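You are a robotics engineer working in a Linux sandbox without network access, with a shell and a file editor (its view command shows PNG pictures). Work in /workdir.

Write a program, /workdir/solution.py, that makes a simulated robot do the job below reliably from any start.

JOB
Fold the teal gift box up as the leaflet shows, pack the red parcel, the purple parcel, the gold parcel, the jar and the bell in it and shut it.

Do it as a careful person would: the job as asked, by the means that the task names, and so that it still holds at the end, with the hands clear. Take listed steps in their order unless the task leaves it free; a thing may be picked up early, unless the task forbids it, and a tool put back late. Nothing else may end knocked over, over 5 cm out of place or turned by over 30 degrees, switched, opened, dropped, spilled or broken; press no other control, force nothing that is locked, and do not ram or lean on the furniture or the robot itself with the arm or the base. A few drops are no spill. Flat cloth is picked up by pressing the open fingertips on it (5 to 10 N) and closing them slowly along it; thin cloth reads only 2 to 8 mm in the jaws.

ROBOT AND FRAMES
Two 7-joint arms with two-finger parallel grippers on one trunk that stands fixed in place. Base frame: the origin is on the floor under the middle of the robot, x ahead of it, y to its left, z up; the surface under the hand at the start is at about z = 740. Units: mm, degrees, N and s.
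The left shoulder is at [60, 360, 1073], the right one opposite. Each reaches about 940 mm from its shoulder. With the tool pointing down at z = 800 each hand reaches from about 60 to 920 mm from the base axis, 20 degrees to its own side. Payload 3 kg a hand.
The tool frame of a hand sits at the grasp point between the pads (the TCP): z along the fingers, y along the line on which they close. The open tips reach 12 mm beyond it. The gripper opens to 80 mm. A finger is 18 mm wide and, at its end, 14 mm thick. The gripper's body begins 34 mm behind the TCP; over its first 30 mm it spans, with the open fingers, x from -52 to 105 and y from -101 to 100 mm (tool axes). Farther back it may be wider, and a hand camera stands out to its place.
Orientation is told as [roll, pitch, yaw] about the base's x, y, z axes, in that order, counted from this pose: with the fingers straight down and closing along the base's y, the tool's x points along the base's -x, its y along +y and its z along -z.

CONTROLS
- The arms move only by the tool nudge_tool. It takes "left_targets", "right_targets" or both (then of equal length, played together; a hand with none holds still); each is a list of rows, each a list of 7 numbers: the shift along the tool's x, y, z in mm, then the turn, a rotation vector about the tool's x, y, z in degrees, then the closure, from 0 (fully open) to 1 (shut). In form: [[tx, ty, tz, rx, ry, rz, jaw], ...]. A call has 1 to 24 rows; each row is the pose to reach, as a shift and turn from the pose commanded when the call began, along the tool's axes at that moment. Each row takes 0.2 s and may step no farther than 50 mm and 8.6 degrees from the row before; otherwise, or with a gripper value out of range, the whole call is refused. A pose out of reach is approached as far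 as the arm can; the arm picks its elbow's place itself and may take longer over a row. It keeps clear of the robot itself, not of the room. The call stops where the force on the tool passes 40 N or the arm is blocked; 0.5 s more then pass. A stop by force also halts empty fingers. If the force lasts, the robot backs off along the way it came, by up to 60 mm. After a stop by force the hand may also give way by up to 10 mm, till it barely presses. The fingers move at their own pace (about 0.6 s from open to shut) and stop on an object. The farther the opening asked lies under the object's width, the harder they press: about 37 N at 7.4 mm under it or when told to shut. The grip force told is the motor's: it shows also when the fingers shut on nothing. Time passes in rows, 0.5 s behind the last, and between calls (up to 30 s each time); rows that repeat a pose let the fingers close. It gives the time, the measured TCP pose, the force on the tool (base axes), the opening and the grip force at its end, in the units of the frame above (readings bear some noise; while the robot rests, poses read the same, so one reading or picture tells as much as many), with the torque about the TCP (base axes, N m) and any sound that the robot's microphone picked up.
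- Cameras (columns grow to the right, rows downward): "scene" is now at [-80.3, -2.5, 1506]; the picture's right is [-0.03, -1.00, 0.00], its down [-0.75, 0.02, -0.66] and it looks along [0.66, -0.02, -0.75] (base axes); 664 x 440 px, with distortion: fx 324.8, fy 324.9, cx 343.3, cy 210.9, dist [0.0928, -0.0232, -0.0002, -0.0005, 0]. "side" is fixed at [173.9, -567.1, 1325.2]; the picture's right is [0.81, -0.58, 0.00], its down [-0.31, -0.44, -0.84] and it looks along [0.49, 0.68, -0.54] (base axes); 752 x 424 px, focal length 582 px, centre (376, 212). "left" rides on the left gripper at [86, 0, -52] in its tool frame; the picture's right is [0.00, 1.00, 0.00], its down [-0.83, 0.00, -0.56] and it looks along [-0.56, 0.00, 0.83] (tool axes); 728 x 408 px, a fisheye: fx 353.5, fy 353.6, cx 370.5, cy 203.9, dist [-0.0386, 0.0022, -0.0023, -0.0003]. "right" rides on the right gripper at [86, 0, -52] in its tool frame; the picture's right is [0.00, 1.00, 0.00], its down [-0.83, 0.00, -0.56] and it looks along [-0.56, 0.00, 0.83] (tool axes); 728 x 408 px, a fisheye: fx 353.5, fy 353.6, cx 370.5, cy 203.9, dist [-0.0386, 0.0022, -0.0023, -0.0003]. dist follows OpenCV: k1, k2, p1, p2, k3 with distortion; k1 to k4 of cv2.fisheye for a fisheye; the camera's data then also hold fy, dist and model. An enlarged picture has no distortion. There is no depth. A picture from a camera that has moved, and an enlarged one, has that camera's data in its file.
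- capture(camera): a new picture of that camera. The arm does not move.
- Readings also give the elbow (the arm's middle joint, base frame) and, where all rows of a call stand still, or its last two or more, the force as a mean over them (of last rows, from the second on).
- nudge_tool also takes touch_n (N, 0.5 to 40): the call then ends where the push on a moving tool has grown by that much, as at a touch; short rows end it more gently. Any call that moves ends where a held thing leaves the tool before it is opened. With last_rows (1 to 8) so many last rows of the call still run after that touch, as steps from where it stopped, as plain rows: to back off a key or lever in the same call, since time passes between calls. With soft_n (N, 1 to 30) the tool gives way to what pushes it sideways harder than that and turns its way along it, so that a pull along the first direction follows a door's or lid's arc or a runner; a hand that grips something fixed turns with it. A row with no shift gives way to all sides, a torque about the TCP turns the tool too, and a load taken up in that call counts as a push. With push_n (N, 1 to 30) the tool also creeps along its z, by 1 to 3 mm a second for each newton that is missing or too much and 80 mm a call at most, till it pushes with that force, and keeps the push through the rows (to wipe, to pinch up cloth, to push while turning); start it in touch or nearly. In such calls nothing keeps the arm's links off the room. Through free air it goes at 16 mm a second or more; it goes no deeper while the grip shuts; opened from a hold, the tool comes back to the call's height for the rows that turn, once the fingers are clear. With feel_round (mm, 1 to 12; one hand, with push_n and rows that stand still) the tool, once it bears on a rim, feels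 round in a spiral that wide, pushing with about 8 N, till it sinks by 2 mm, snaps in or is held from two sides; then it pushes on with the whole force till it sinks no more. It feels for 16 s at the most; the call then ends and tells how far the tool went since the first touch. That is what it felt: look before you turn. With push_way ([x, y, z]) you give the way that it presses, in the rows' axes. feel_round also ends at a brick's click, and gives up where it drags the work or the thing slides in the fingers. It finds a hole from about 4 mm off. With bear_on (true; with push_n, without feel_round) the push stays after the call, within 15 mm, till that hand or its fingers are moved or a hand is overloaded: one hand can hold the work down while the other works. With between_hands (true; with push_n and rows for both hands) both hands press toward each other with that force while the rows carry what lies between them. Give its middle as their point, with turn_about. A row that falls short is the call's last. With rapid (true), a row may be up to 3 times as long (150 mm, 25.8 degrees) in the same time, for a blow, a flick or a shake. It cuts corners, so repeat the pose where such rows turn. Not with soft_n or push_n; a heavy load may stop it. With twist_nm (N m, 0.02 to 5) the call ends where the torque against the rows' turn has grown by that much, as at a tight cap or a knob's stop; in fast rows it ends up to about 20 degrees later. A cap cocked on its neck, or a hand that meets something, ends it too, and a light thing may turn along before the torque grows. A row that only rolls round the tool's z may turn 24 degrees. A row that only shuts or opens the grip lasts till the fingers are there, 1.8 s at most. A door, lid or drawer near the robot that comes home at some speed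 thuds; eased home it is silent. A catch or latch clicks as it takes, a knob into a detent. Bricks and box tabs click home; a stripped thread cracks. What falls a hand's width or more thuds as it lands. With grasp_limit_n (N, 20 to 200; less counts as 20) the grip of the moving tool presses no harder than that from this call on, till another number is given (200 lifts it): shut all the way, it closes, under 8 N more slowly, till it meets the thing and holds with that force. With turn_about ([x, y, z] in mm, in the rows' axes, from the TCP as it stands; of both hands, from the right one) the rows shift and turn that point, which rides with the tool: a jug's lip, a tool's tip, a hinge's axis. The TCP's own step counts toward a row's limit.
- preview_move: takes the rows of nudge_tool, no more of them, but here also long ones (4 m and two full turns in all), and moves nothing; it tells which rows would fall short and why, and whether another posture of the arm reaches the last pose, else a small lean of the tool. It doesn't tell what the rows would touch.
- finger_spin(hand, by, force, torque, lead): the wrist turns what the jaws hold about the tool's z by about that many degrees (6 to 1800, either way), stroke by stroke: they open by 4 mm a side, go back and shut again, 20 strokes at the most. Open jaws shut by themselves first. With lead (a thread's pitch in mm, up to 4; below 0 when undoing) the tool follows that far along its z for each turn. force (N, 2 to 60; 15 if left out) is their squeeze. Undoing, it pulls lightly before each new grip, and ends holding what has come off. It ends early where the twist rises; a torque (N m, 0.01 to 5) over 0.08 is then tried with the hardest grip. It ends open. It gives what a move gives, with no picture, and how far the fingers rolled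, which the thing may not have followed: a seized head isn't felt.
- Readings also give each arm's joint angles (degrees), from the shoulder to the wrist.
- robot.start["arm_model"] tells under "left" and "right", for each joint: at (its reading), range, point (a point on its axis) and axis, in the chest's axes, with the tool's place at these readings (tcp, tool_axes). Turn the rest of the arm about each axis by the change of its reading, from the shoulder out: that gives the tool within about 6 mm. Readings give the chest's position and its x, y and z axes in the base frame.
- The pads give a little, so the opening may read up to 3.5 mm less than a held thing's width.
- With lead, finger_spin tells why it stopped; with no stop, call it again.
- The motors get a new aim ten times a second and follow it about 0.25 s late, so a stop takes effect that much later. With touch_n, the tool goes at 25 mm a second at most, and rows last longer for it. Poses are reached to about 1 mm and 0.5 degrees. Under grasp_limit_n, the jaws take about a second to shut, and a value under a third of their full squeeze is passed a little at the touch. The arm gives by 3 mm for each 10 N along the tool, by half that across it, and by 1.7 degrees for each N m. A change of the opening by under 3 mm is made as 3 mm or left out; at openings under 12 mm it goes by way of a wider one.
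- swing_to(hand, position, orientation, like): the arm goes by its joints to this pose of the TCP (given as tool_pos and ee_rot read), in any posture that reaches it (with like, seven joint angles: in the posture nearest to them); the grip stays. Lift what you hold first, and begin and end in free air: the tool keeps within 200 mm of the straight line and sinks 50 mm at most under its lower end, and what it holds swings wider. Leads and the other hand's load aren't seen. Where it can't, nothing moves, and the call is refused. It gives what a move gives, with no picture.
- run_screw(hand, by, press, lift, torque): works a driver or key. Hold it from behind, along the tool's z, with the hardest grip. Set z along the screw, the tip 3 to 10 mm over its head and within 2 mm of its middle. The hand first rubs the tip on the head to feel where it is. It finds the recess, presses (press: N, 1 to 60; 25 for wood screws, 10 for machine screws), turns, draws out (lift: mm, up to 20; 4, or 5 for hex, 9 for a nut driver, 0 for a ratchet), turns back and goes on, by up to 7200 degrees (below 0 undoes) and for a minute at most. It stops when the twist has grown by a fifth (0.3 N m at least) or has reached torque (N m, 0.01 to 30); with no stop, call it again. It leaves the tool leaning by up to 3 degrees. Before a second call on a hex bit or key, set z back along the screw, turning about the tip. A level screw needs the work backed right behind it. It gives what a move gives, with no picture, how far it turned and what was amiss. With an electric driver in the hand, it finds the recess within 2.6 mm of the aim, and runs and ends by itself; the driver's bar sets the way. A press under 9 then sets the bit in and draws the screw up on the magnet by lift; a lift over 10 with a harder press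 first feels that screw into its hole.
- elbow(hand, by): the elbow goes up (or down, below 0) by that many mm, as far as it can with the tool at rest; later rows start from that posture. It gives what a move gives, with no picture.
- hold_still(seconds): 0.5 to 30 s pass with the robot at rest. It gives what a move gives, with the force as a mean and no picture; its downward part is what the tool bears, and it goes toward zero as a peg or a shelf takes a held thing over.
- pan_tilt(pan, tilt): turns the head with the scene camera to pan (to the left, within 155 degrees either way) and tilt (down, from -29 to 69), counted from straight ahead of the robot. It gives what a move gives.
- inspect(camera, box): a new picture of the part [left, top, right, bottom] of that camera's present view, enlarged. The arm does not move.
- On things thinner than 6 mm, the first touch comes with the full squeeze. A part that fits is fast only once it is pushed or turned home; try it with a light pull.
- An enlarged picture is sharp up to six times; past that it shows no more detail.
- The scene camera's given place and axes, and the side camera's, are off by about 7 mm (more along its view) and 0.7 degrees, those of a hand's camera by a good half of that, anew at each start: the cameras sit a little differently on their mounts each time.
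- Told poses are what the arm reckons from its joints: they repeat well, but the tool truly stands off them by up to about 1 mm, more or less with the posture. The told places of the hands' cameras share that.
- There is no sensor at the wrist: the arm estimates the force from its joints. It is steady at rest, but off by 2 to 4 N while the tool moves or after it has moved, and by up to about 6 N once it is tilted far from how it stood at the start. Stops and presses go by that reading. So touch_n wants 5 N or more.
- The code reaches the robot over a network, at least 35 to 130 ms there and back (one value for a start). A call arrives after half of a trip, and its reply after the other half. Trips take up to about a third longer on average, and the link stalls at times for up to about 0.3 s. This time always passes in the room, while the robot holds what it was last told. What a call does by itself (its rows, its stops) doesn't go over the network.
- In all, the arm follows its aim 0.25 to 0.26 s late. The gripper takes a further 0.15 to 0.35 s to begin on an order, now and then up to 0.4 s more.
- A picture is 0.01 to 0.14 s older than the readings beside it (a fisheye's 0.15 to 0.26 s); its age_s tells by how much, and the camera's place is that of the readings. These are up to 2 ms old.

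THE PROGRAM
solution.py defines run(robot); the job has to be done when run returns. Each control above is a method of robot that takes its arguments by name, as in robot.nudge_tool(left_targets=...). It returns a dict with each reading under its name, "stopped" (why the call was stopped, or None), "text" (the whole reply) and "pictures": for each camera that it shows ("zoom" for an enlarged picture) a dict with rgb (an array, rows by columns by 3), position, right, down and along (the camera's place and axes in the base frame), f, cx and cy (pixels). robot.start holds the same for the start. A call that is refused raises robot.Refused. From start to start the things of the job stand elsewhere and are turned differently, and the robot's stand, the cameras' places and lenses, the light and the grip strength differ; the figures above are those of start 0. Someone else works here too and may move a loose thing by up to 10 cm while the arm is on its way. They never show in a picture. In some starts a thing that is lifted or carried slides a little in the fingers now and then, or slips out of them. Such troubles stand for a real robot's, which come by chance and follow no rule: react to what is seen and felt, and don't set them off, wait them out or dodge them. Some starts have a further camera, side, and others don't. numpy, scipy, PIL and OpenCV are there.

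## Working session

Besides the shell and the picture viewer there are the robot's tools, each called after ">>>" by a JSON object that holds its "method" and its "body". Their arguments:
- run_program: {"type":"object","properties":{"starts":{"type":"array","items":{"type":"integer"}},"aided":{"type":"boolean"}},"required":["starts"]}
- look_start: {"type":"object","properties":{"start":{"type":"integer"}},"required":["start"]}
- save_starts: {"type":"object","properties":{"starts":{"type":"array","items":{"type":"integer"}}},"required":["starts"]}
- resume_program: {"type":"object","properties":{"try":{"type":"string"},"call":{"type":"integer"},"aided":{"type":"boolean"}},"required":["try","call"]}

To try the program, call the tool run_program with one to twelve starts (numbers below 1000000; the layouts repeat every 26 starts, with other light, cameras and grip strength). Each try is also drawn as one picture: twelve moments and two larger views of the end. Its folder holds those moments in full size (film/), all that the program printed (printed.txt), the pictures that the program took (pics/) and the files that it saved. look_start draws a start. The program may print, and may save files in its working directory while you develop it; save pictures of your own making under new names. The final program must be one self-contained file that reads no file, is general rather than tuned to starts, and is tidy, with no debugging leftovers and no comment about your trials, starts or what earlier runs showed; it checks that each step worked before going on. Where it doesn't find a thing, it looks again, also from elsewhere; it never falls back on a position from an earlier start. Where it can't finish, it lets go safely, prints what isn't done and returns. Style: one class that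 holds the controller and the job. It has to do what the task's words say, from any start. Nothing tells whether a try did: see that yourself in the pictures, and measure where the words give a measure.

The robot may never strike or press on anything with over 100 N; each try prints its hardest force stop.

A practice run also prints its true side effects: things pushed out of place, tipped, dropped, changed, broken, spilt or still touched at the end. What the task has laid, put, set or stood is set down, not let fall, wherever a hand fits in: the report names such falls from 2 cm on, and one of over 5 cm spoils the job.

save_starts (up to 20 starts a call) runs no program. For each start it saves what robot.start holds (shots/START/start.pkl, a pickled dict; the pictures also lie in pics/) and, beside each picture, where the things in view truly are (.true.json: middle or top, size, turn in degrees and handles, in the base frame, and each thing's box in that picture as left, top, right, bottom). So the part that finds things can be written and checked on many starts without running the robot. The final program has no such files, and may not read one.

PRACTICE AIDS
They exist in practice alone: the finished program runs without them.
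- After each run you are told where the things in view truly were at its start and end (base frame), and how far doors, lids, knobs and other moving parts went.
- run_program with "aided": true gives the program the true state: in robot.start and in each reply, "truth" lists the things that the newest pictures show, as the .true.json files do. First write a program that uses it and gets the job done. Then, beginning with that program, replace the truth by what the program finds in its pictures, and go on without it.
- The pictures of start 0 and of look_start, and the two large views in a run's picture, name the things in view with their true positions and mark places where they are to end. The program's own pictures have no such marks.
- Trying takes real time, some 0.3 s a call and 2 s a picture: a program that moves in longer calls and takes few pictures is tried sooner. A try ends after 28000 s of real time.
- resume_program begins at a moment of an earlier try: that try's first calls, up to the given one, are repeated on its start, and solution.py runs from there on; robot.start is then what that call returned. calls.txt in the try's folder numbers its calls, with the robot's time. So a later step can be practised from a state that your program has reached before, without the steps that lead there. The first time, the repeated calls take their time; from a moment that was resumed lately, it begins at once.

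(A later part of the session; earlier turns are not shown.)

```bash
cd /workdir && head -40 runs/077_start1/log.txt | cut -c1-150 | grep -v conf; grep -n -E 'set_aside|pick|see .* right' runs/077_start1/full.txt | head -40 | cut -c1-130
```

```text
#0 t0 prepare 
#10 t13 lift_side -1
  #12 look (664 305 4) d(-2 -0 -0) sh0.72 err(-2.6 -1.1 -0.5) 
  place (523 256 -90) margin -8 edge 463
  #17 look (666 305 4) d(2 1 0) sh0.70 err(-1.0 -0.5 -0.3) LS0/0
#18 t24 rock -1 -1
  #30 look (673 306 4) d(-1 -0 0) sh0.69 err(-0.9 -1.2 0.0) LS17/16
#31 t47 prise -1 -1
  #42 look (661 306 5) d(6 1 1) sh0.66 err(-1.1 -0.8 0.1) LS55/54
#43 t60 lift_side 1
  #46 look (660 305 5) d(-1 -1 -0) sh0.73 err(-1.8 -1.4 -0.0) LS54/54
  place (523 256 -90) margin -9 edge 463
  #62 look (661 305 5) d(0 -0 0) sh0.71 err(-1.6 -1.5 -0.0) LS53/54
  place (523 256 -90) margin 17 edge 463
  #67 look (661 306 5) d(0 1 0) sh0.68 err(-1.5 -1.0 0.1) LS56/54
  #79 look (523 250 -90) d(1 0 0) sh0.72 err(-0.8 -0.9 -0.5) LS54/54
  stay (523 250 -90) margin 12 edge 463
  #84 look (523 250 -89) d(-0 0 0) sh0.69 err(-0.9 -0.7 -0.5) RS-0/1
#86 t130 rock 1 1
  #95 rock:873 STOP stopped in row 7 (right hand): the force on the tool passed its limit at 40 N (the readings are from after the stop); the commande
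!! rock: stopped in row 7 (right hand): the force on the tool passed its limit at 40 N (the readings are from after the stop); the commanded pose is n
  #98 look (525 267 -90) d(-17 2 -0) sh0.72 err(-0.6 -1.6 -0.8) RS-1/0
#100 t150 rock 1 1
  #113 look (527 275 -90) d(-1 1 -0) sh0.67 err(-1.2 -1.4 -0.2) RS15/16
#115 t173 prise 1 1
  #127 look (528 272 -92) d(-14 1 -1) sh0.69 err(-1.6 -1.0 -0.6) RS47/47
#129 t187 fold_side 1
  #132 look (528 272 -92) d(-0 -0 -0) sh0.76 err(-1.8 -1.0 -0.6) LS55/53 RS46/47
  stay (528 272 -92) margin 15 edge 463
  #138 look (529 271 -92) d(1 1 0) sh0.64 err(-1.1 0.4 -0.5) RS48/47
  #166 look (531 274 -92) d(-3 2 -0) sh0.71 err(-1.2 0.0 -0.7) RS93/92 RF91/88 RB91/90
#168 t255 fold_side -1
53:  #51 see red parcel right off1 (557 27 175) err (1 2) -1
54:#52 t77 pick:1325 R(-127 -269 64) F(0 -0 0) w72.0 g0 q(18 39 21 108 -22 37 57) LF-0 IW-0 WT-0 FW0 LS54 LW0 RF0
55:  #53 see red parcel right off0 (557 27 175) err (1 2) -1
57:#55 t81 pick:1331 R(-127 -268 31) F(-0 1 1) w56.2 g0 q(19 43 19 106 -23 35 58) LF-0 IW-0 WT-0 FW0 LS54 LW0 RF0
58:#56 t83 pick:1332 R(-127 -268 31) F(-0 1 1) w47.5 g10 q(19 43 19 106 -23 35 58) LF-0 IW-0 WT-0 FW0 LS54 LW0 RF0
59:#57 t84 pick:1334 R(-127 -269 87) F(1 0 -0) w47.5 g10 q(16 36 23 108 -22 40 57) LF-0 IW-0 WT-0 FW0 LS54 LW0 LB0
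60:#58 t87 set_aside:1372 R(-44 -411 49) F(0 1 -1) w47.5 g10 q(5 42 19 104 -21 37 41) IW-0 WT-0 LW0 FW0
62:#60 t91 set_aside:1375 R(-44 -412 121) F(-0 0 -1) w65.5 g0 q(2 34 23 106 -18 44 40) IW-0 LW0 WT-0 LB0
260:  #266 see purple parcel right off4 (681 35 91) err (-1 1) -1
261:#267 t415 pick:1325 R(233 153 64) F(0 2 -0) w72.0 g0 q(18 55 19 76 -20 52 -49) RW0 RB89 RS92 LID-0 BW0 RF90 FL-0
262:  #268 see purple parcel right off2 (681 36 92) err (-1 2) -0
264:#270 t420 pick:1331 R(234 153 31) F(0 -0 -1) w56.2 g0 q(19 59 19 75 -21 50 -48) RW0 RB89 RS92 LID-0 BW0 RF90 FL-0
265:#271 t421 pick:1332 R(234 153 32) F(0 -0 -1) w47.9 g16 q(19 59 19 75 -21 50 -48) RW0 RB89 RS92 LID-0 BW0 RF90 FL-0
266:#272 t422 pick:1334 R(235 153 87) F(0 1 -2) w47.9 g16 q(18 53 20 77 -20 54 -49) RW0 RB89 RS92 LID-0 BW0 RF90 FL-0
267:#273 t425 set_aside:1372 R(331 18 50) F(-1 0 4) w47.9 g14 q(10 33 20 121 -22 29 -44) RS92 RB89 RF90 RW0 LS92
272:#276 t430 set_aside:1375 R(332 18 133) F(1 1 1) w65.9 g0 q(6 22 25 123 -16 38 -48) RS92 RB89 RF90 RW0 LS92
360:  #361 see red parcel right off9 (652 -106 175) err (1 2) -0
361:#362 t584 pick:1325 R(273 111 64) F(0 1 -1) w71.6 g0 q(9 40 15 105 -16 38 38) RW52 RB89 RS92 RF90
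362:  #363 see red parcel right off1 (652 -106 174) err (1 2) -1
364:#365 t588 pick:1331 R(272 112 31) F(0 1 -1) w55.8 g0 q(10 44 14 103 -16 35 39) RW52 RB89 RS92 RF90
365:#366 t590 pick:1332 R(272 112 31) F(1 1 -0) w47.5 g8 q(10 44 14 103 -16 35 39) RW52 RB89 RS92 RF90
366:#367 t591 pick:1334 R(273 111 86) F(1 1 -1) w47.5 g8 q(9 37 16 105 -14 40 38) RW52 RB89 RS92 RF90
375:  #381 see red parcel right off5 (553 243 180) err (6 2) -0
379:  #385 see purple parcel right off98 (472 -36 86) err (-8 7) 0
381:  #387 see purple parcel right off9 (480 -35 89) err (0 8) 3
382:#388 t614 pick:1325 R(204 -63 64) F(0 0 2) w71.6 g0 q(4 30 31 129 -32 29 -28) RS92 RF90 RB89 WT81 IW98 FW89 RW52 BW39
383:  #389 see purple parcel right off8 (478 -30 83) err (-2 13) -3
385:#391 t619 pick:1331 R(204 -62 31) F(-0 0 -0) w55.4 g0 q(7 34 27 127 -36 26 -26) RS92 RF90 RB89 IW98 FW89 WT81 RW52 BW39
386:#392 t620 pick:1332 R(204 -62 31) F(-0 0 -0) w45.7 g0 q(7 34 27 127 -36 26 -26) RS92 RF90 RB89 IW98 FW89 WT81 RW52 BW39
416:  #418 see purple parcel right off13 (476 -34 84) err (-4 9) -2
417:#419 t657 pick:1325 R(219 -63 64) F(1 0 0) w71.6 g0 q(18 26 18 130 -19 26 -32) RS92 RF90 RB89 WT82 IW97 FW89 RW52 BW38
418:  #420 see purple parcel right off7 (482 -30 86) err (2 13) -0
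420:#422 t661 pick:1331 R(219 -63 31) F(0 1 -0) w55.4 g0 q(20 31 16 129 -21 23 -30) RS92 RF90 RB89 IW97 FW89 WT82 RW52 BW38
421:#423 t663 pick:1332 R(219 -63 31) F(1 1 -0) w45.7 g0 q(20 31 16 129 -21 23 -30) RS92 RF90 RB89 IW97 FW89 WT82 RW52 BW38
434:  #432 see purple parcel right off13 (478 -34 82) err (-2 9) -4
435:#433 t678 pick:1325 R(219 -61 64) F(-0 0 1) w71.6 g0 q(16 27 20 130 -21 26 -30) RS92 RF90 RB89 WT82 IW97 FW89 RW52 BW38
436:  #434 see purple parcel right off7 (481 -30 88) err (1 13) 2
438:#436 t682 pick:1331 R(219 -61 31) F(-1 0 -0) w55.4 g0 q(18 31 17 128 -24 23 -28) RS92 RF90 RB89 IW97 FW89 WT82 RW52 BW38
439:#437 t684 pick:1332 R(219 -61 31) F(-1 0 -0) w45.7 g0 q(18 31 17 128 -24 23 -28) RS92 RF90 RB89 IW97 FW89 WT82 RW52 BW38
452:  #446 see purple parcel right off15 (476 -34 86) err (-4 9) -0
```

View /workdir/runs/077_start1/film.png

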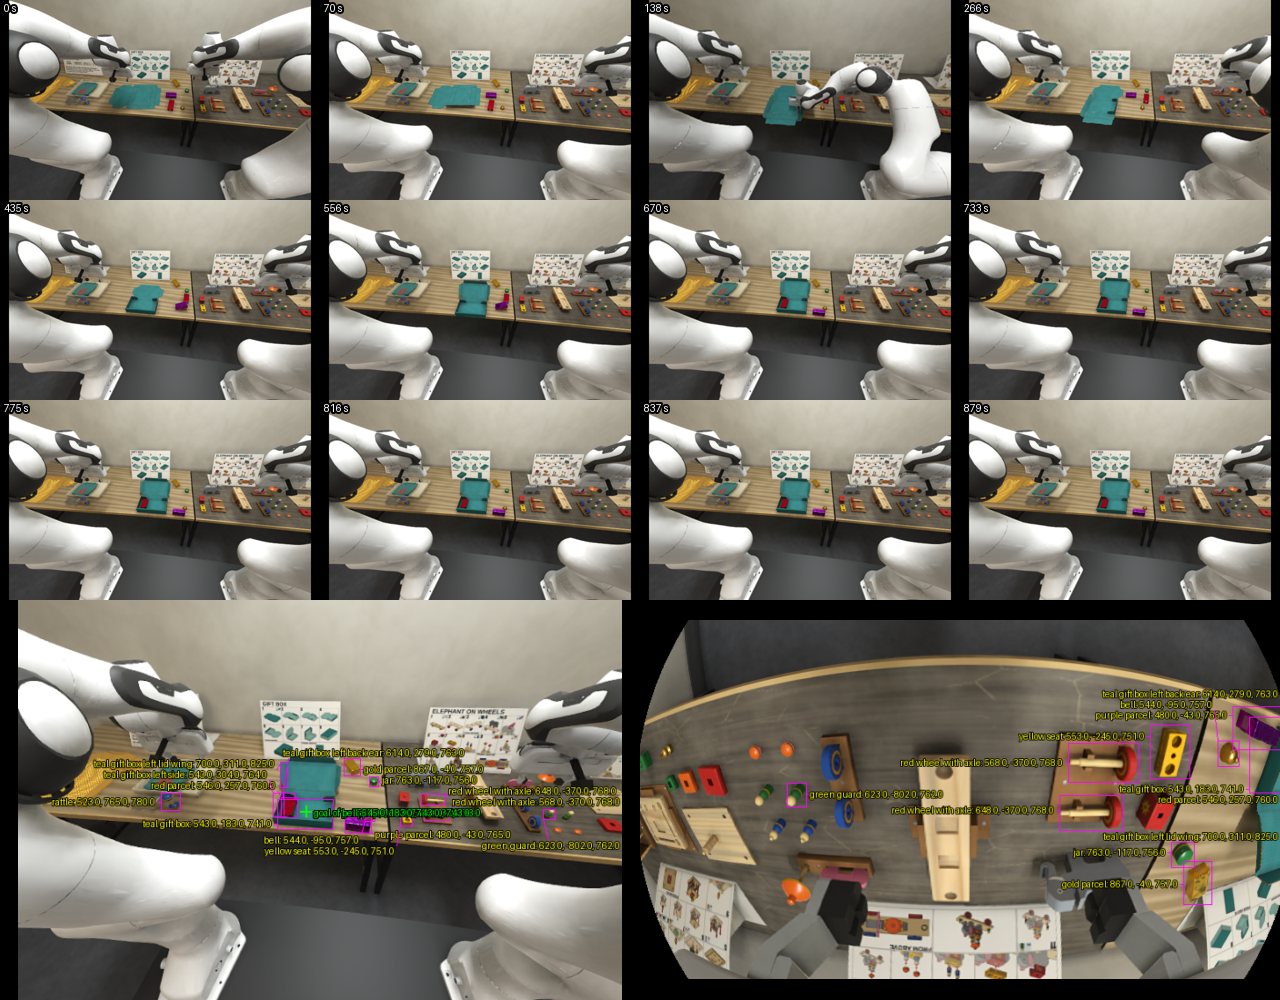

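```bash
cd /workdir && ls && wc -l src/*.py final.py && cat src/j_pack.py
```

```text
__pycache__
arm.py
c2.py
c3.py
c4.py
c5.py
c6.py
can.py
dev.py
f
final.py
fold.py
lib.py
m
mock.py
p
pics
prim.py
q
runs
shots
solution.py
src
start0
tools
trace.pkl
view
   141 src/a_head.py
    24 src/b_init.py
   213 src/c_see.py
    91 src/d_table.py
   170 src/e_move.py
   100 src/f_find.py
   118 src/f_place.py
   175 src/g_sides.py
    97 src/h_front.py
   104 src/i_lid.py
   230 src/j_pack.py
   118 src/k_shut.py
    25 src/z_run.py
  1606 final.py
  3212 total

    # ------------------------------------------------------------------ packing

    def region(self, centre=(0, 0), radius=np.inf):
        """The part of the table where a present may be, within a radius of a point."""
        return ((GRID[..., 0] > self.edge) & (GRID[..., 1] > self.table_end + 10)
                & (self.clearance(GRID, [*BOX, *PRESENTS]) > 10)
                & (np.linalg.norm(GRID[..., :2] - centre, axis=-1) < radius))

    def search_presents(self):
        """Note where the presents that are still to be packed show in a new overview."""
        self.overview = self.take('scene')
        for name in PRESENTS:
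            if name not in self.packed:
                self.see_present(name, self.overview, self.region())

    def see_present(self, name, view, region):
        """Look for a present in a part of the table; tells how far it is from its noted place."""
        place = self.search_present(name, view, region)
        if place is None:
            return np.inf
        noted = self.things.get(name, [place])[0]
        self.note_present(name, place)
        swing = abs((place[2] - noted[2] + 90) % 180 - 90) * ('parcel' in name)
        return np.hypot(np.linalg.norm(place[:2] - noted[:2]), swing)

    def note_box(self):
        """Note the open box and what it holds among the things that stand on the table."""
        def spot(u, v, yaw=0):
            return vec(*self.at(vec(u, v, 0), DOWN, 0)[0][:2], self.place[2] + yaw)

        for name, (middle, half) in BOX.items():
            self.things[name] = spot(*middle), vec(*half), 0
        for name, middle in self.packed.items():
            self.note_present(name, spot(*middle, 90))

    def seek(self, name):
        """Make sure that a present has a noted place; if need be, scan the table with a hand."""
        for y in (-100, 100, 300):
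            if name not in self.things:
                hand = 1 if y < 200 else -1
                self.go(hand, *[(self.reachable(hand, vec(self.edge + 200, y, TABLE + 300)),
                                 tool(0, 15), 80)] * 2)
                self.see_present(name, self.take(HAND[hand]), self.region())
                self.park(hand)
        check(name in self.things, f'the {name} is not found')

    def hover_present(self, hand, name):
        """Bring a hand over a present and measure it from there."""
        self.rise(hand, 150)
        for height in (150, 150, 260, 150):
            noted = self.things[name][0][:2]
            over = self.reachable(hand, vec(*noted, TABLE + height))
            self.go(hand, *[(over, tool(self.grasp_yaws(hand, name)[0]), 80)] * 2)
            off = self.see_present(name, self.take(HAND[hand]), self.region(noted, height + 20))
            if off < 30 and height < 200:
                return
        del self.things[name]
        check(False, f'the {name} is not where it was seen')

    def grasp_yaws(self, hand, name):
        """The yaws at which a hand can take a present, the handiest first."""
        place = self.things[name][0]
        way = place[:2] - SHOULDER[hand]
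        handy = np.degrees(np.arctan2(way[1], way[0])) + 10 * hand
        if 'parcel' in name:
            return [handy + (place[2] - handy + 90) % 180 - 90]
        return [handy + hand * offset for offset in (30, 50, 10, 70, -10, 90, -30, -50, -70)]

    @staticmethod
    def hand_points(position, axes, opening):
        fingers = [(x, side * (opening / 2 + out), z) for x in (-9, 0, 9) for side in (-1, 1)
                   for out, z in ((0, TIP), (7, TIP), (14.5, TIP), (16, -6), (26, -23))]
        return np.r_[fingers, HAND_BODY] @ axes.T + position

    def plan_grasp(self, hand, name):
        """The grasp that keeps best clear of other things, and its shift from the present's middle.

        At the end of its reach the hand leans outward and takes a parcel by its nearer end.
        """
        place = self.things[name][0]
        width, height, _ = PRESENTS[name][2]

        def grasp(yaw, shift, slack):
            point = vec(*place[:2], TABLE + height) + shift * vec(cos(yaw), sin(yaw), 0)
            way = np.r_[point[:2] - SHOULDER[hand], 0]
            lean = max(np.linalg.norm(way) - VERTICAL_REACH, 0) / 2.9
            axes = turn(unit(np.cross(way, Z)), min(lean, 26)) @ tool(yaw)
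            waypoint = point - TIP * axes[:, 2], axes, width + slack
            room = self.clearance(self.hand_points(*waypoint), [name]).min()
            return min(room, 8) + slack / 5 - abs(shift) / 6 - lean / 2, waypoint, shift

        shifts = (0, -15, 15, -32) if 'parcel' in name else (0,)
        return max((grasp(yaw, shift, slack) for yaw in self.grasp_yaws(hand, name)
                    for shift in shifts for slack in (22, 16, 10)), key=lambda plan: plan[0])[1:]

    def check_hold(self, hand, name):
        check(abs(self.opening(hand) - PRESENTS[name][2][0] + 1) < 4 and self.squeeze(hand) > 2.5,
              f'the {name} is not in the grip')
        self.narrowest[name] = min(self.narrowest[name], self.opening(hand))

    def pick(self, hand, name, grasp):
        """Close gently on a present and lift it over the height of the box's walls.

        The parcels are frail, so the opening asked allows for the gripper's strength.
        """
        width, height, gentle = PRESENTS[name][2]
        noted = self.things[name][0]
        self.go(hand, raised(grasp, 70), *[raised(grasp, 52 - height)] * 2)
        check(self.see_present(name, self.take(HAND[hand]), self.region(noted[:2], 60)) < 9,
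              f'the {name} has been moved')
        self.note_present(name, noted)
        check(self.lower(hand, grasp) < 6, f'a finger has met something beside the {name}')
        held = *grasp[:2], min(gentle + (self.strength - 30) / 20, self.narrowest[name] - 1.8)
        self.go(hand, *[(*grasp[:2], width + 6)] * 2)
        self.go(hand, held, held, held)
        self.check_hold(hand, name)
        self.go(hand, raised(held, 6), raised(held, 25), raised(held, CARRY), holding=True)
        self.check_hold(hand, name)

    def fetch(self, name):
        """Pick a present up with the hand that reaches it; tells that hand and its grip's shift."""
        self.seek(name)
        place = self.things[name][0]
        farthest = VERTICAL_REACH if place[1] > self.place[1] else 950
        hand = 1 if 310 < np.linalg.norm(place[:2] - SHOULDER[1]) < farthest else -1
        if hand < 0:
            self.park(1)
        self.hover_present(hand, name)
        grasp, shift = self.plan_grasp(hand, name)
        self.pick(hand, name, grasp)
        return hand, shift

    def set_aside(self, name, hand, shift, zone, goal):
        """Set a held present on a free spot, out of the box's way and handy for the right hand."""
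        position, axes, gentle = self.aim[hand]
        width, height, _ = PRESENTS[name][2]
        yaw = self.tilt_and_yaw(hand, axes)[2]
        offset = height * Z + shift * vec(cos(yaw), sin(yaw), 0) - TIP * axes[:, 2]
        spots = GRID[::3, ::3].reshape(-1, 3)
        right, own = (beyond(np.linalg.norm(spots[:, :2] - SHOULDER[side], axis=1), 370, 750)
                      for side in (1, hand))
        free = (own == 0) & (spots[:, 0] > self.edge + 65) & (spots[:, 1] > self.table_end + 60)
        check(free.any(), f'there is no room for the {name}')
        spots, right = spots[free], right[free]
        self.note_present(name, vec(0, 0, yaw))
        taken = np.vstack([*self.laid_at(zone, [goal]),
                           *self.laid_at(BLANK, np.linspace(self.place, goal, 4))])
        outline = np.r_[self.hand_points(offset, axes, width + 16), self.body(name, (0, 0, yaw)) - TABLE * Z]
        room = np.minimum(self.gap(name, taken + TABLE * Z - spots[:, None]).min(1),
                          self.clearance(outline + spots[:, None], [name]).min(1))
        cost = 2 * right + np.linalg.norm(spots - position, axis=1) / 5 - 10 * np.minimum(room, 28)
        spot = spots[cost.argmin()]
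        self.note_present(name, vec(*spot[:2], yaw))
        held = spot + offset, axes, gentle
        self.go(hand, raised(held, CARRY), raised(held, 18), step=25, holding=True)
        self.lower(hand, held)
        loose = *self.aim[hand][:2], width + 16
        self.go(hand, loose, loose, loose, raised(loose, 90))

    def put(self, name, shift):
        """Set the held present down in the box; a parcel first pushes its neighbours along.

        Tells whether the box was in its place and the present found room.
        """
        _, _, (width, height, _), (down, push, u, v) = PRESENTS[name]
        gentle = self.aim[1][2]
        axes = tool(90 if 'parcel' in name else 180)

        def pose(u, up, opening=gentle, v=v + shift):
            return self.at(vec(u, v, height + 3 + up), axes, opening)

        while self.stretch(1, down, v, self.place) > VERTICAL_REACH + 5 and down < 0:
            down = push = u = down + 4
        if name == 'purple parcel':
            down = max(down, self.packed['red parcel'][0] + 68)
        self.go(1, pose(230, CARRY - 3, v=-10), pose(max(down, 40), CARRY - 3, v=-10), holding=True)
        if self.look() > 25:
            return False
        self.go(1, pose(down, CARRY - 3, v=-10), pose(down, CARRY - 9), holding=True)
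        if self.look() > 9:
            return False
        over = self.lower(1, pose(down, 3))
        if over > 13:
            self.go(1, pose(down, CARRY - 3), holding=True)
            return False
        height += over + 3 * (over > 1)
        self.go(1, pose(down, 3), pose(push, 3), step=6, holding=True)
        self.go(1, pose(u, 3), pose(u, 0), pose(u, -0.5), step=12, holding=True)
        self.check_hold(1, name)
        free = u - 1.5 * np.sign(u) * (abs(u) > 50)
        self.go(1, *[pose(free, up, width + 5) for up in (0, 0, 0, 20, 70)])
        for other, (other_u, other_v) in self.packed.items():
            if 'parcel' in name and other_u < down:
                self.packed[other] = min(other_u, push - 50 * (1 + ('red' in other and 'gold' in name))), other_v
        self.packed[name] = u, v
        return True

    def pack(self, name):
        """Take one present from wherever it lies to its place in the box."""
        for _ in range(3):
            hand, shift = self.fetch(name)
            if hand > 0 and self.aim[1][1][2, 2] < -cos(2):
                break
            self.set_aside(name, hand, shift, PACKING['zone'], self.place)
            if hand < 0:
                self.park(-1)
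        else:
            check(False, f'the {name} stays out of reach')
        position, axes, gentle = self.aim[1]
        u, v, _ = (position - vec(*self.place[:2], 0)) @ turn(Z, self.place[2])
        if u < 255 and v > 80:
            self.go(1, (self.at(vec(255, v, 0), DOWN, 0)[0] * (1, 1, 0) + position * Z, axes, gentle), holding=True)
        if not self.put(name, shift):
            self.note_box()
            self.set_aside(name, 1, shift, PACKING['zone'], self.place)
            check(False, f'the {name} has found no room in the box')
        self.note_box()
        inside = self.see_present(name, self.take('right'), self.region(self.things[name][0][:2], 40))
        self.go(1, self.at(vec(230, -10, 130), tool(120), 60))
        if inside > 25:
            del self.packed[name]
            check(False, f'the {name} is not seen in its place')

    def pack_presents(self):
        self.settle(PACKING)
        self.note_box()
        for name in PRESENTS:
            if name not in self.packed:
                self.pack(name)
```

```bash
cd /workdir && cat src/a_head.py src/b_init.py src/d_table.py src/z_run.py && cat dev.py
```

```text
"""Fold the teal gift box, pack five presents into it and shut it.

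Lengths are in mm and angles in degrees. The box frame has its origin on the table under the
middle of the box's base, u along the front wall, v toward the lid and z up. For the work the
blank is turned so that the lid points away from the robot; u then points to the robot's right.
A waypoint is (TCP position, tool axes, jaw opening) in the base frame.
"""
import re

import cv2
import numpy as np
from scipy.optimize import least_squares, minimize
from scipy.spatial.transform import Rotation

TABLE, TABLE_THICKNESS, LEAFLET_SLOPE = 740.0, 25.0, 0.35
TEAL = np.array([64.0, 143.0, 146.0])
CELL = 4
GRID = np.dstack(np.mgrid[100:1200:CELL, -600:900:CELL, TABLE:TABLE + 1][..., 0]).astype(float)
U, V, Z = np.eye(3)
DOWN = np.diag([-1.0, 1.0, -1.0])
HAND = {-1: 'left', 1: 'right'}
SIDE = {-1: 'left side', 1: 'right side'}
END = {-1: 'front', 1: 'back'}
SHOULDER = {-1: np.array([60.0, 360.0]), 1: np.array([60.0, -360.0])}
PARKED = {-1: np.array([480.0, 540.0, 1050.0]), 1: np.array([480.0, -540.0, 1050.0])}
TIP, PAD, VERTICAL_REACH, SWIVEL, BATCH, CARRY, IN_THE_WAY = 12, 9, 785, 33, 21, 56, 13
HAND_BODY = [(x, y, z) for y in range(-100, 101, 25) for x, z in ((-19, -35), (19, -35), (-30, -100), (30, -100))]
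HAND_BODY += [(x, y, z) for x in (-52, 108) for y in (-15, 15) for z in (-42, -80)]
CORNER_APPROACH = (45, 45), (10, 25), (6, 5), (6, 0)
# How back wall, lid, flap and wings may stand, from open to shut.
LID_STANCES = (40, 0, 60, 52), (66, 16, 60, 54), (80, 40, 60, 58), (87, 75, 80, 88), (87, 93, 86, 88)

SIDE_U, SIDE_HEIGHT, EAR_V = 121.5, 44.5, 71.0
FRONT_V, BACK_V, LID_V, FLAP_V = -74.0, 74.2, 119.3, 257.5
WING_U, WING_WIDTH = 116.4, 34.5

# Each panel: its parent and its outline on the flat blank, anticlockwise, the crease first.
PANELS = {
    'base': (None, [(-121.5, -74), (121.5, -74), (121.5, 74.2), (-121.5, 74.2)]),
    'front wall': ('base', [(121.5, -74), (-121.5, -74), (-121.5, -119), (121.5, -119)]),
    'wall top': ('front wall', [(118, -119), (-118, -119), (-118, -126), (118, -126)]),
    'inner wall': ('wall top', [(117.5, -126), (-117.5, -126), (-116, -168.5), (116, -168.5)]),
    'back wall': ('base', [(-121, 74.2), (121, 74.2), (121, 119.3), (-121, 119.3)]),
    'lid': ('back wall', [(-116.4, 119.3), (116.4, 119.3), (116.4, 257.5), (-116.4, 257.5)]),
    'flap': ('lid', [(-110.5, 257.5), (110.5, 257.5), (99.5, 294), (-99.5, 294)]),
    'right side': ('base', [(121.5, 71), (121.5, -71), (165.7, -71), (165.7, 71)]),
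    'right front ear': ('right side', [(164.5, -71), (124, -71), (124, -128.5), (154, -128.5),
                                       (164.5, -108)]),
    'right back ear': ('right side', [(124, 71), (164.5, 71), (164.5, 105), (154, 124.5),
                                      (124, 124.5)]),
    'right wing': ('lid', [(116.4, 250.5), (116.4, 126), (126, 130.5), (136, 141), (145, 153),
                           (152.5, 167), (152.5, 236)]),
}
PANELS.update({name.replace('right', 'left'): (parent.replace('right', 'left'),
                                               [(-u, v) for u, v in ring[1::-1] + ring[:1:-1]])
               for name, (parent, ring) in PANELS.items() if 'right' in name})


def check(condition, trouble):
    if not condition:
        raise RuntimeError(trouble)


def vec(*parts):
    return np.array(parts, float)


def sin(angle):
    return np.sin(np.radians(angle))


def cos(angle):
    return np.cos(np.radians(angle))


def unit(vectors):
    return vectors / np.linalg.norm(vectors, axis=-1, keepdims=True)


def turn(axis, angle):
    return Rotation.from_rotvec(np.radians(angle) * np.asarray(axis, float)).as_matrix()


def tool(yaw, lean=0):
    """Tool axes: fingers down, leant about the jaws' line (below 0: camera down), then yawed."""
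    return turn(Z, yaw) @ turn(V, lean) @ DOWN


def solid(*rings):
    """Points round a body of revolution, from (radius, height) pairs."""
    return np.array([(r * cos(a), r * sin(a), z) for r, z in rings for a in range(0, 360, 20)])


def raised(waypoint, by):
    return (waypoint[0] + by * Z, *waypoint[1:])


def patch(half_width, near, far, height):
    """Points that cover a level rectangle of the box frame."""
    return np.array([(u, v, height) for u in np.linspace(-half_width, half_width, 15)
                     for v in np.linspace(near, far, int((far - near) / 30) + 2)])


def beyond(value, low, high):
    """How far a value lies outside a range."""
    return abs(value - np.clip(value, low, high))


# Where the box should lie for each stage: the room that it and the hands need, how far in from
# the table's edge, the best x and y, and for points (hand, u, v) how far from that shoulder.
BLANK = patch(152, -170, 296, 0)
FOLDING = dict(zone=np.r_[BLANK, patch(245, -115, 115, 20)],
               depth=(60, 135), ideal=(490, 190),
               reach={(1, 0, 0): (0, 795), (-1, -105, -123): (225, 900),
                      (1, 90, -150): (385, 900)})
LIDDING = dict(zone=np.r_[patch(135, -90, 296, 0), patch(245, 100, 290, 30)],
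               depth=(45, 260), ideal=(490, 180),
               reach={(1, 0, 200): (0, 910), (-1, -400, 200): (0, 762)})
PACKING = dict(zone=np.r_[patch(155, -80, 100, 0), patch(215, 100, 250, 30),
                          patch(120, 200, 290, 170)],
               depth=(80, 260), ideal=(490, 150), reach={(1, 0, 6): (0, 780)})
SHUTTING = dict(zone=np.r_[patch(170, -130, 130, 0), patch(120, 200, 290, 150)],
                depth=(70, 260), ideal=(490, 190),
                reach={(1, 0, 0): (0, 815), (-1, 15, 85): (0, 675)})
# The open box as blocks that a hand keeps clear of: their middles (u, v) and half sizes.
BOX = {'left wall': ((-121.5, 0), (3, 76, 47)), 'right wall': ((121.5, 0), (3, 76, 47)),
       'front wall': ((0, -71), (123, 5, 47)), 'back wall': ((0, 85), (123, 15, 47)),
       'lid': ((0, 165), (142, 65, 165))}
PARCEL = np.array([(x, y, z) for x in (-49, 49) for y in (-23.5, 23.5) for z in (5, 33)], float)
# Each present: its shape; its hue, hue range and least saturation; its width where it is held,
# the fingertips' height there and the opening that holds it gently; in the box, the u
# where it comes down, the u to which it pushes, and its final u and v.
PRESENTS = {
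    'red parcel': (PARCEL, (0, 22, 0.55), (50, 19, 46), (-72, -72, -72, 6)),
    'purple parcel': (PARCEL, (300, 38, 0.45), (50, 19, 46), (-4, -10, -4, 6)),
    'gold parcel': (PARCEL, (41, 18, 0.56), (50, 19, 46), (65, 35.5, 73, 6)),
    'jar': (solid((18, 2), (19.5, 30), (18, 33)), (108, 48, 0.22), (41, 17, 37), (22, 22, 22, -19)),
    'bell': (solid((19, 2), (18, 9), (14, 19), (4, 33)), (38, 18, 0.55), (12, 26, 3), (22, 22, 22, 30)),
}


class GiftBoxJob:
    """Sees the box and the presents, moves the two arms and does the job."""

    def __init__(self, robot):
        self.robot = robot
        self.state = robot.start
        self.arms = {hand: robot.start['arm_model'][name] for hand, name in HAND.items()}
        self.aim = {hand: self.measured(hand) for hand in HAND}
        self.place = vec(0, 0, 0)
        self.angle = dict.fromkeys(PANELS, 0.0)
        self.support = {}
        self.things = {}
        self.packed = {}
        self.narrowest = dict.fromkeys(PRESENTS, np.inf)
        self.strength = 20
        self.floor = dict.fromkeys(HAND, 1.0)
        self.overview = self.edge = self.table_end = None
        self.clicks = 0
        self.mount = {camera: np.zeros(6) for camera in ('scene', 'left', 'right')}
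        self.tint = dict.fromkeys(self.mount, np.ones(3))
        self.outline = {name: np.array([(u, v, 0) for u, v in ring], float)
                        for name, (_, ring) in PANELS.items()}
        self.rim = self.sample_rim()

    # ------------------------------------------------------------------ seeing the table

    def survey(self):
        """From the overview: the table's front edge, its right end and what stands in the way."""
        xs, ys = GRID[:, 0, 0], GRID[0, :, 1]
        colour = self.sample(self.overview, self.overview['colour'], GRID)
        warmth = np.log((colour[..., 0] + 8) / (colour[..., 2] + 8))
        light = colour.mean(-1)
        near = abs(ys - self.place[1]) < 330
        beside = (abs(xs - self.place[0]) < 150)[:, None] & near & (warmth > 0.1)
        warmth -= np.median(warmth[beside])
        light /= np.median(light[beside])
        wood = (warmth > -0.18) & (light > 0.8)
        lower_rim = xs[(wood[:, near].mean(1) > 0.3).argmax()] - CELL / 2
        eye = self.camera(self.overview)[0]
        self.edge = lower_rim + (lower_rim - eye[0]) * TABLE_THICKNESS / (eye[2] - TABLE)
        top = abs(xs - self.edge - 250) < 240
        grey = (np.median(warmth[top], 0) < -0.18) | (np.median(light[top], 0) < 0.4)
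        self.table_end = ys[grey & (ys < self.place[1] - 300)].max(initial=ys[0])
        leftmost = max(panel[:, 1].max() for panel in self.panels(self.place))
        taken = ((warmth < -0.15) | (light < 0.5))[abs(xs - self.edge - 170) < 150].sum(0) * CELL > 16
        free = ys[taken & (ys > leftmost + 25)].min(initial=leftmost + 165) - 15
        self.things['left side'] = vec(self.edge, free + 500, 0), vec(900, 500, 60), 0
        paper = (warmth < -0.2) & (light > 0.8) & (self.sample(
            self.overview, self.overview['teal'], GRID)[..., 1] < 0.2)
        paper &= (abs(xs - self.edge - 450) < 150)[:, None] & (ys > self.table_end + 30)
        paper = cv2.morphologyEx(np.uint8(paper), cv2.MORPH_OPEN, np.ones((3, 3), np.uint8))
        labels = cv2.connectedComponents(paper)[1]
        ahead = labels[:, near][paper[:, near] > 0]
        if ahead.size:
            sheet = np.float32(GRID[labels == np.bincount(ahead).argmax(), :2])
            hull = cv2.approxPolyDP(cv2.convexHull(sheet), 6, True)[:, 0]
            start, end = min(zip(hull, np.roll(hull, -1, 0)), key=lambda e: e[1][1] - e[0][1])
            yaw = np.degrees(np.arctan2(end[0] - start[0], start[1] - end[1]))
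            middle = (start + end) / 2 + 200 * vec(cos(yaw), sin(yaw))
            half = vec(203, np.linalg.norm(end - start) / 2 + 5, 270)
            self.things['leaflet'] = vec(*middle, yaw), half, LEAFLET_SLOPE

    def gap(self, name, points):
        """How far each point keeps from a thing that stands on the table."""
        place, half, slope = self.things[name]
        local = (points - vec(*place[:2], TABLE)) @ turn(Z, place[2])
        local[..., 0] -= slope * local[..., 2]
        return (abs(local) - half).max(-1)

    def clearance(self, points, but=()):
        return np.min([self.gap(name, points) for name in self.things if name not in but], 0)

    @staticmethod
    def likeness(view, name):
        """For each pixel, 1 where it has a present's colour, 0 on a glint and -1 elsewhere."""
        hue, hue_range, least = PRESENTS[name][1]
        image = cv2.GaussianBlur(view['colour'], (0, 0), 0.7)
        tone, saturation, _ = np.moveaxis(cv2.cvtColor(image + 3, cv2.COLOR_RGB2HSV), -1, 0)
        off = abs((tone - hue + 180) % 360 - 180)
        match = np.minimum((saturation - least) * 12, (hue_range - off) / 4)
        return np.where((image.max(-1) > 240) & (match < 0), 0, np.clip(match, -1, 1))

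    @staticmethod
    def body(name, place, lift=0):
        return PRESENTS[name][0] @ turn(Z, place[2]).T + vec(*place[:2], TABLE + lift)

    def match_present(self, name, view, gain, guesses, lift=0):
        """Where a present covers the most of its colour, and the share of it that is seen."""
        distance = np.linalg.norm(vec(*guesses[0][:2], TABLE) - view['position'])
        soft = cv2.GaussianBlur(gain, (0, 0), 2 * view['f'] / distance)

        def score(place):
            return self.cover(view, soft, [self.body(name, place, lift)])

        place = self.climb(score, self.climb(score, max(guesses, key=score), (8, 8, 12)), (2, 2, 3))
        seen, full = (self.cover(view, image, [self.body(name, place, lift)])
                      for image in (gain > 0, np.ones_like(gain)))
        return place, seen / max(full, 1)

    def search_present(self, name, view, region):
        """The likeliest place of a present in a region of the table, or None."""
        gain = self.likeness(view, name)
        if name == 'bell' and 'gold parcel' in self.things:
            hull = self.project(view, self.body('gold parcel', self.things['gold parcel'][0], 2))
            cv2.fillConvexPoly(gain, cv2.convexHull(np.int32(hull)), -1)
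        size = int(PRESENTS[name][0][:, 0].max() * 1.6 / CELL) | 1
        plan = cv2.blur(np.maximum(self.sample(view, gain, GRID + 20 * Z), 0), (size, size))
        x, y, _ = GRID[np.unravel_index((plan * region).argmax(), plan.shape)]
        place, share = self.match_present(name, view, gain,
                                          [vec(x, y, yaw) for yaw in range(0, 180, 15)])
        return place if share > 0.4 else None

    def note_present(self, name, place):
        self.things[name] = place, abs(PRESENTS[name][0]).max(0), 0


    # ------------------------------------------------------------------ the job

    def prepare(self):
        self.calibrate()
        self.survey()

    def run(self):
        steps = [('find the blank', 4, self.prepare),
                 ('raise the left side', 3, self.lift_side, -1),
                 ('raise the right side', 3, self.lift_side, 1),
                 ('fold the right side and its ears', 4, self.fold_side, 1),
                 ('fold the left side and its ears', 4, self.fold_side, -1),
                 ('fold and lock the front wall', 4, self.fold_front),
                 ('fold the back wall, flap and wings', 4, self.fold_lid),
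                 ('pack the presents', 12, self.pack_presents),
                 ('shut the box', 6, self.shut)]
        while steps and any(self.attempt(*steps[0][2:]) for _ in range(steps[0][1])):
            steps.pop(0)
        self.attempt(self.park, *HAND)
        print('Not done: ' + '; '.join(step[0] for step in steps) if steps else 'Done.')


def run(robot):
    GiftBoxJob(robot).run()
"""Dev wrapper round final.py: logs (log.txt = steps, full.txt = calls), state pickles for resuming."""
import sys, pickle, inspect, time, traceback, re, os
sys.path.insert(0,'/workdir')
import final
from final import *
np.set_printoptions(precision=0,suppress=True,linewidth=250)
def w(f,*a):
    with open(f,'a') as h: print(*a,file=h)
def log(*a): w('log.txt',*a); w('full.txt',*a)
SKIP={'nudge','move','go','wait','rise','take','views','call','<lambda>','<genexpr>','<listcomp>','attempt','insist','both','pressed','sweep','run','main','resume','start'}
def where():
    f=sys._getframe(2); out=[]
    while f and len(out)<1:
        if f.f_code.co_filename.endswith('final.py') and f.f_code.co_name not in SKIP: out.append(f'{f.f_code.co_name}:{f.f_lineno}')
        f=f.f_back
    return out[0] if out else '-'
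SHORT={'right side':'RS','left side':'LS','right front ear':'RF','right back ear':'RB','left front ear':'LF','left back ear':'LB','front wall':'FW','wall top':'WT','inner wall':'IW','back wall':'BW','lid':'LID','right lid wing':'RW','left lid wing':'LW','lid flap':'FL','right wing':'RW','left wing':'LW','flap':'FL'}
def I(a): return '('+' '.join(f'{x:.0f}' for x in a)+')'
class Proxy:
    def __init__(s,robot,n=0):
        s.r=robot; s.n=n; s.start=robot.start; s.Refused=robot.Refused; s.truth={}; s.t=robot.start.get('time_s',0); s.job=None; s.note(robot.start); s.fresh=[]
    def note(s,r):
        s.fresh=[]
        for t in r.get('truth') or []:
            k=t['name'].replace('teal gift box ',''); s.truth[k]=t; s.fresh.append(k)
        s.t=r.get('time_s',s.t)
    def __getattr__(s,name):
        def call(**k):
            s.n+=1; tag=where()
            try: r=getattr(s.r,name)(**k)
            except s.Refused as e: log(f'#{s.n} {tag} REFUSED {e}'); raise
            s.note(r)
            with open('trace.pkl','ab') as f: pickle.dump((s.n,tag,name,k,{a:b for a,b in r.items() if a not in('pictures',)}),f)
            if 'left_tool_pos' in r and name not in('capture','inspect'):
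                o=f'#{s.n} t{s.t:.0f} {tag}'
                for h in('left','right'):
                    if k.get(h+'_targets') or k.get('hand')==h or name=='hold_still':
                        p=np.array(r[h+'_tool_pos']); j=s.job; q=(p-vec(*j.place[:2],740))@turn(Z,j.place[2])
                        o+=f" {h[0].upper()}{I(q)} F{I(np.array(r[h+'_wrist_force'])@turn(Z,j.place[2]))} w{r[h+'_gripper_width']:.1f} g{r[h+'_grip_force']:.0f} q{I(r[h+'_joint angles'])}"
                m=re.search(r'heard[^\n]*',r['text']); o+=' '+m.group() if m else ''
                o+=' '+s.angles()
                w('full.txt',o)
                m=re.search(r'[^\n.;]*short by[^\n]*',r['text'])
                if r['stopped'] or m: log(f"  #{s.n} {tag} STOP {(r['stopped'] or m.group())[:140]}")
            return r
        return call
    def angles(s): return ' '.join(f"{SHORT[k]}{s.truth[k]['now']:.0f}" for k in s.fresh if k in SHORT and 'now' in s.truth[k])
class Dev(GiftBoxJob):
    def __init__(s,robot,n=0):
        p=Proxy(robot,n); p.job=s; p.start={'arm_model':{'left':0,'right':0},**p.start}; super().__init__(p)
    def err(s):
        b=s.robot.truth.get('teal gift box')
        if not b: return ''
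        d=(s.place[:2]-b['centre'][:2])@turn(Z,s.place[2])[:2,:2]
        return f"err({d[0]:.1f} {d[1]:.1f} {(s.place[2]-b['yaw']+180)%360-180:.1f})"
    def match_box(s,views,creases):
        t=time.process_time(); share=super().match_box(views,creases); s.share=share; s.cpu=time.process_time()-t
        return share
    def look(s,creases=None):
        before=s.place; n=s.robot.n+1
        w('looks.txt',n); pickle.dump((s.place,s.angle,s.mount,creases,dict(s.robot.truth),s.tint),open(f'look_{n}.pkl','wb'))
        try: return super().look(creases)
        finally:
            T={SHORT[k]:t['now'] for k,t in s.robot.truth.items() if k in SHORT and 'now' in t}
            log(f"  #{n} {'conf' if sys._getframe(1).f_code.co_name=='confirm' else 'look'} {I(s.place)} d{I((s.place-before)@turn(Z,s.place[2]))} sh{s.share:.2f} {s.err()} "+' '.join(f"{SHORT[k]}{s.angle[k]:.0f}/{T.get(SHORT[k],np.nan):.0f}" for k in creases or {}))
    def take(s,camera,points=None):
        v=super().take(camera,points); pickle.dump({k:x for k,x in v.items() if k not in('rgb','teal','colour')},open(f'view_{s.robot.n}.pkl','wb')); w('views.txt',s.robot.n); return v
    def see_present(s,name,view,region):
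        off=super().see_present(name,view,region); t=s.robot.truth.get(name); place=s.things[name][0] if off<1e9 else None
        w('full.txt',f'  #{s.robot.n} see {name} {view["camera"]} off{off:.0f}',f"{I(place)} err {I(place[:2]-t['centre'][:2])} {(place[2]-t.get('yaw',0)+90)%180-90:.0f}" if t and place is not None else ''); return off
    def lid_is_shut(s):
        r=super().lid_is_shut(); T={SHORT[k]:t['now'] for k,t in s.robot.truth.items() if k in SHORT and 'now' in t}
        log(f"  #{s.robot.n} shut? {r} BW{s.angle['back wall']:.0f}/{T.get('BW',np.nan):.0f} LID{s.angle['lid']:.0f}/{T.get('LID',np.nan):.0f} FL/{T.get('FL',np.nan):.0f}"); return r
    def best_place(s,zone,**a):
        p=super().best_place(zone,**a); log(f'  {"stay" if p is s.place else "place"} {I(p)} margin {99-max(c.max() for c in s.crowding(zone,[p],99).values()):.0f} edge {s.edge:.0f}'); return p
    def attempt(s,step,*a):
        d={k:v for k,v in s.__dict__.items() if k not in('robot','overview')}; d['state']={k:v for k,v in s.state.items() if k!='pictures'}
        d['overview']=s.overview and {k:(v if k not in('rgb','teal','colour') else None) for k,v in s.overview.items()}
        pickle.dump(d,open(f'state_{s.robot.n}.pkl','wb'))
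        args=' '.join(str(x) if np.isscalar(x) else I(x) for x in a); log(f'#{s.robot.n} t{s.robot.t:.0f} {step.__name__} {args}')
        return super().attempt(step,*a)
final.print=lambda *a:log('!!',*a)
def guarded(f):
    try: f()
    except Exception: log(traceback.format_exc()[-900:]); print('EXCEPTION',traceback.format_exc()[-300:])
def start(robot,main=None):
    s=Dev(robot); guarded(lambda:main(s) if main else s.run()); log(f'end #{s.robot.n} t{s.robot.t:.0f}')
def resume(robot,folder,n,main):
    s=Dev(robot,n); d=pickle.load(open(f'/workdir/runs/{folder}/state_{n}.pkl','rb')); s.__dict__.update(d); s.state={**d['state'],**robot.start}
    if s.overview: s.overview['rgb']=np.zeros((440,664,3),np.uint8)
    guarded(lambda:main(s)); log(f'end #{s.robot.n} t{s.robot.t:.0f}')
```

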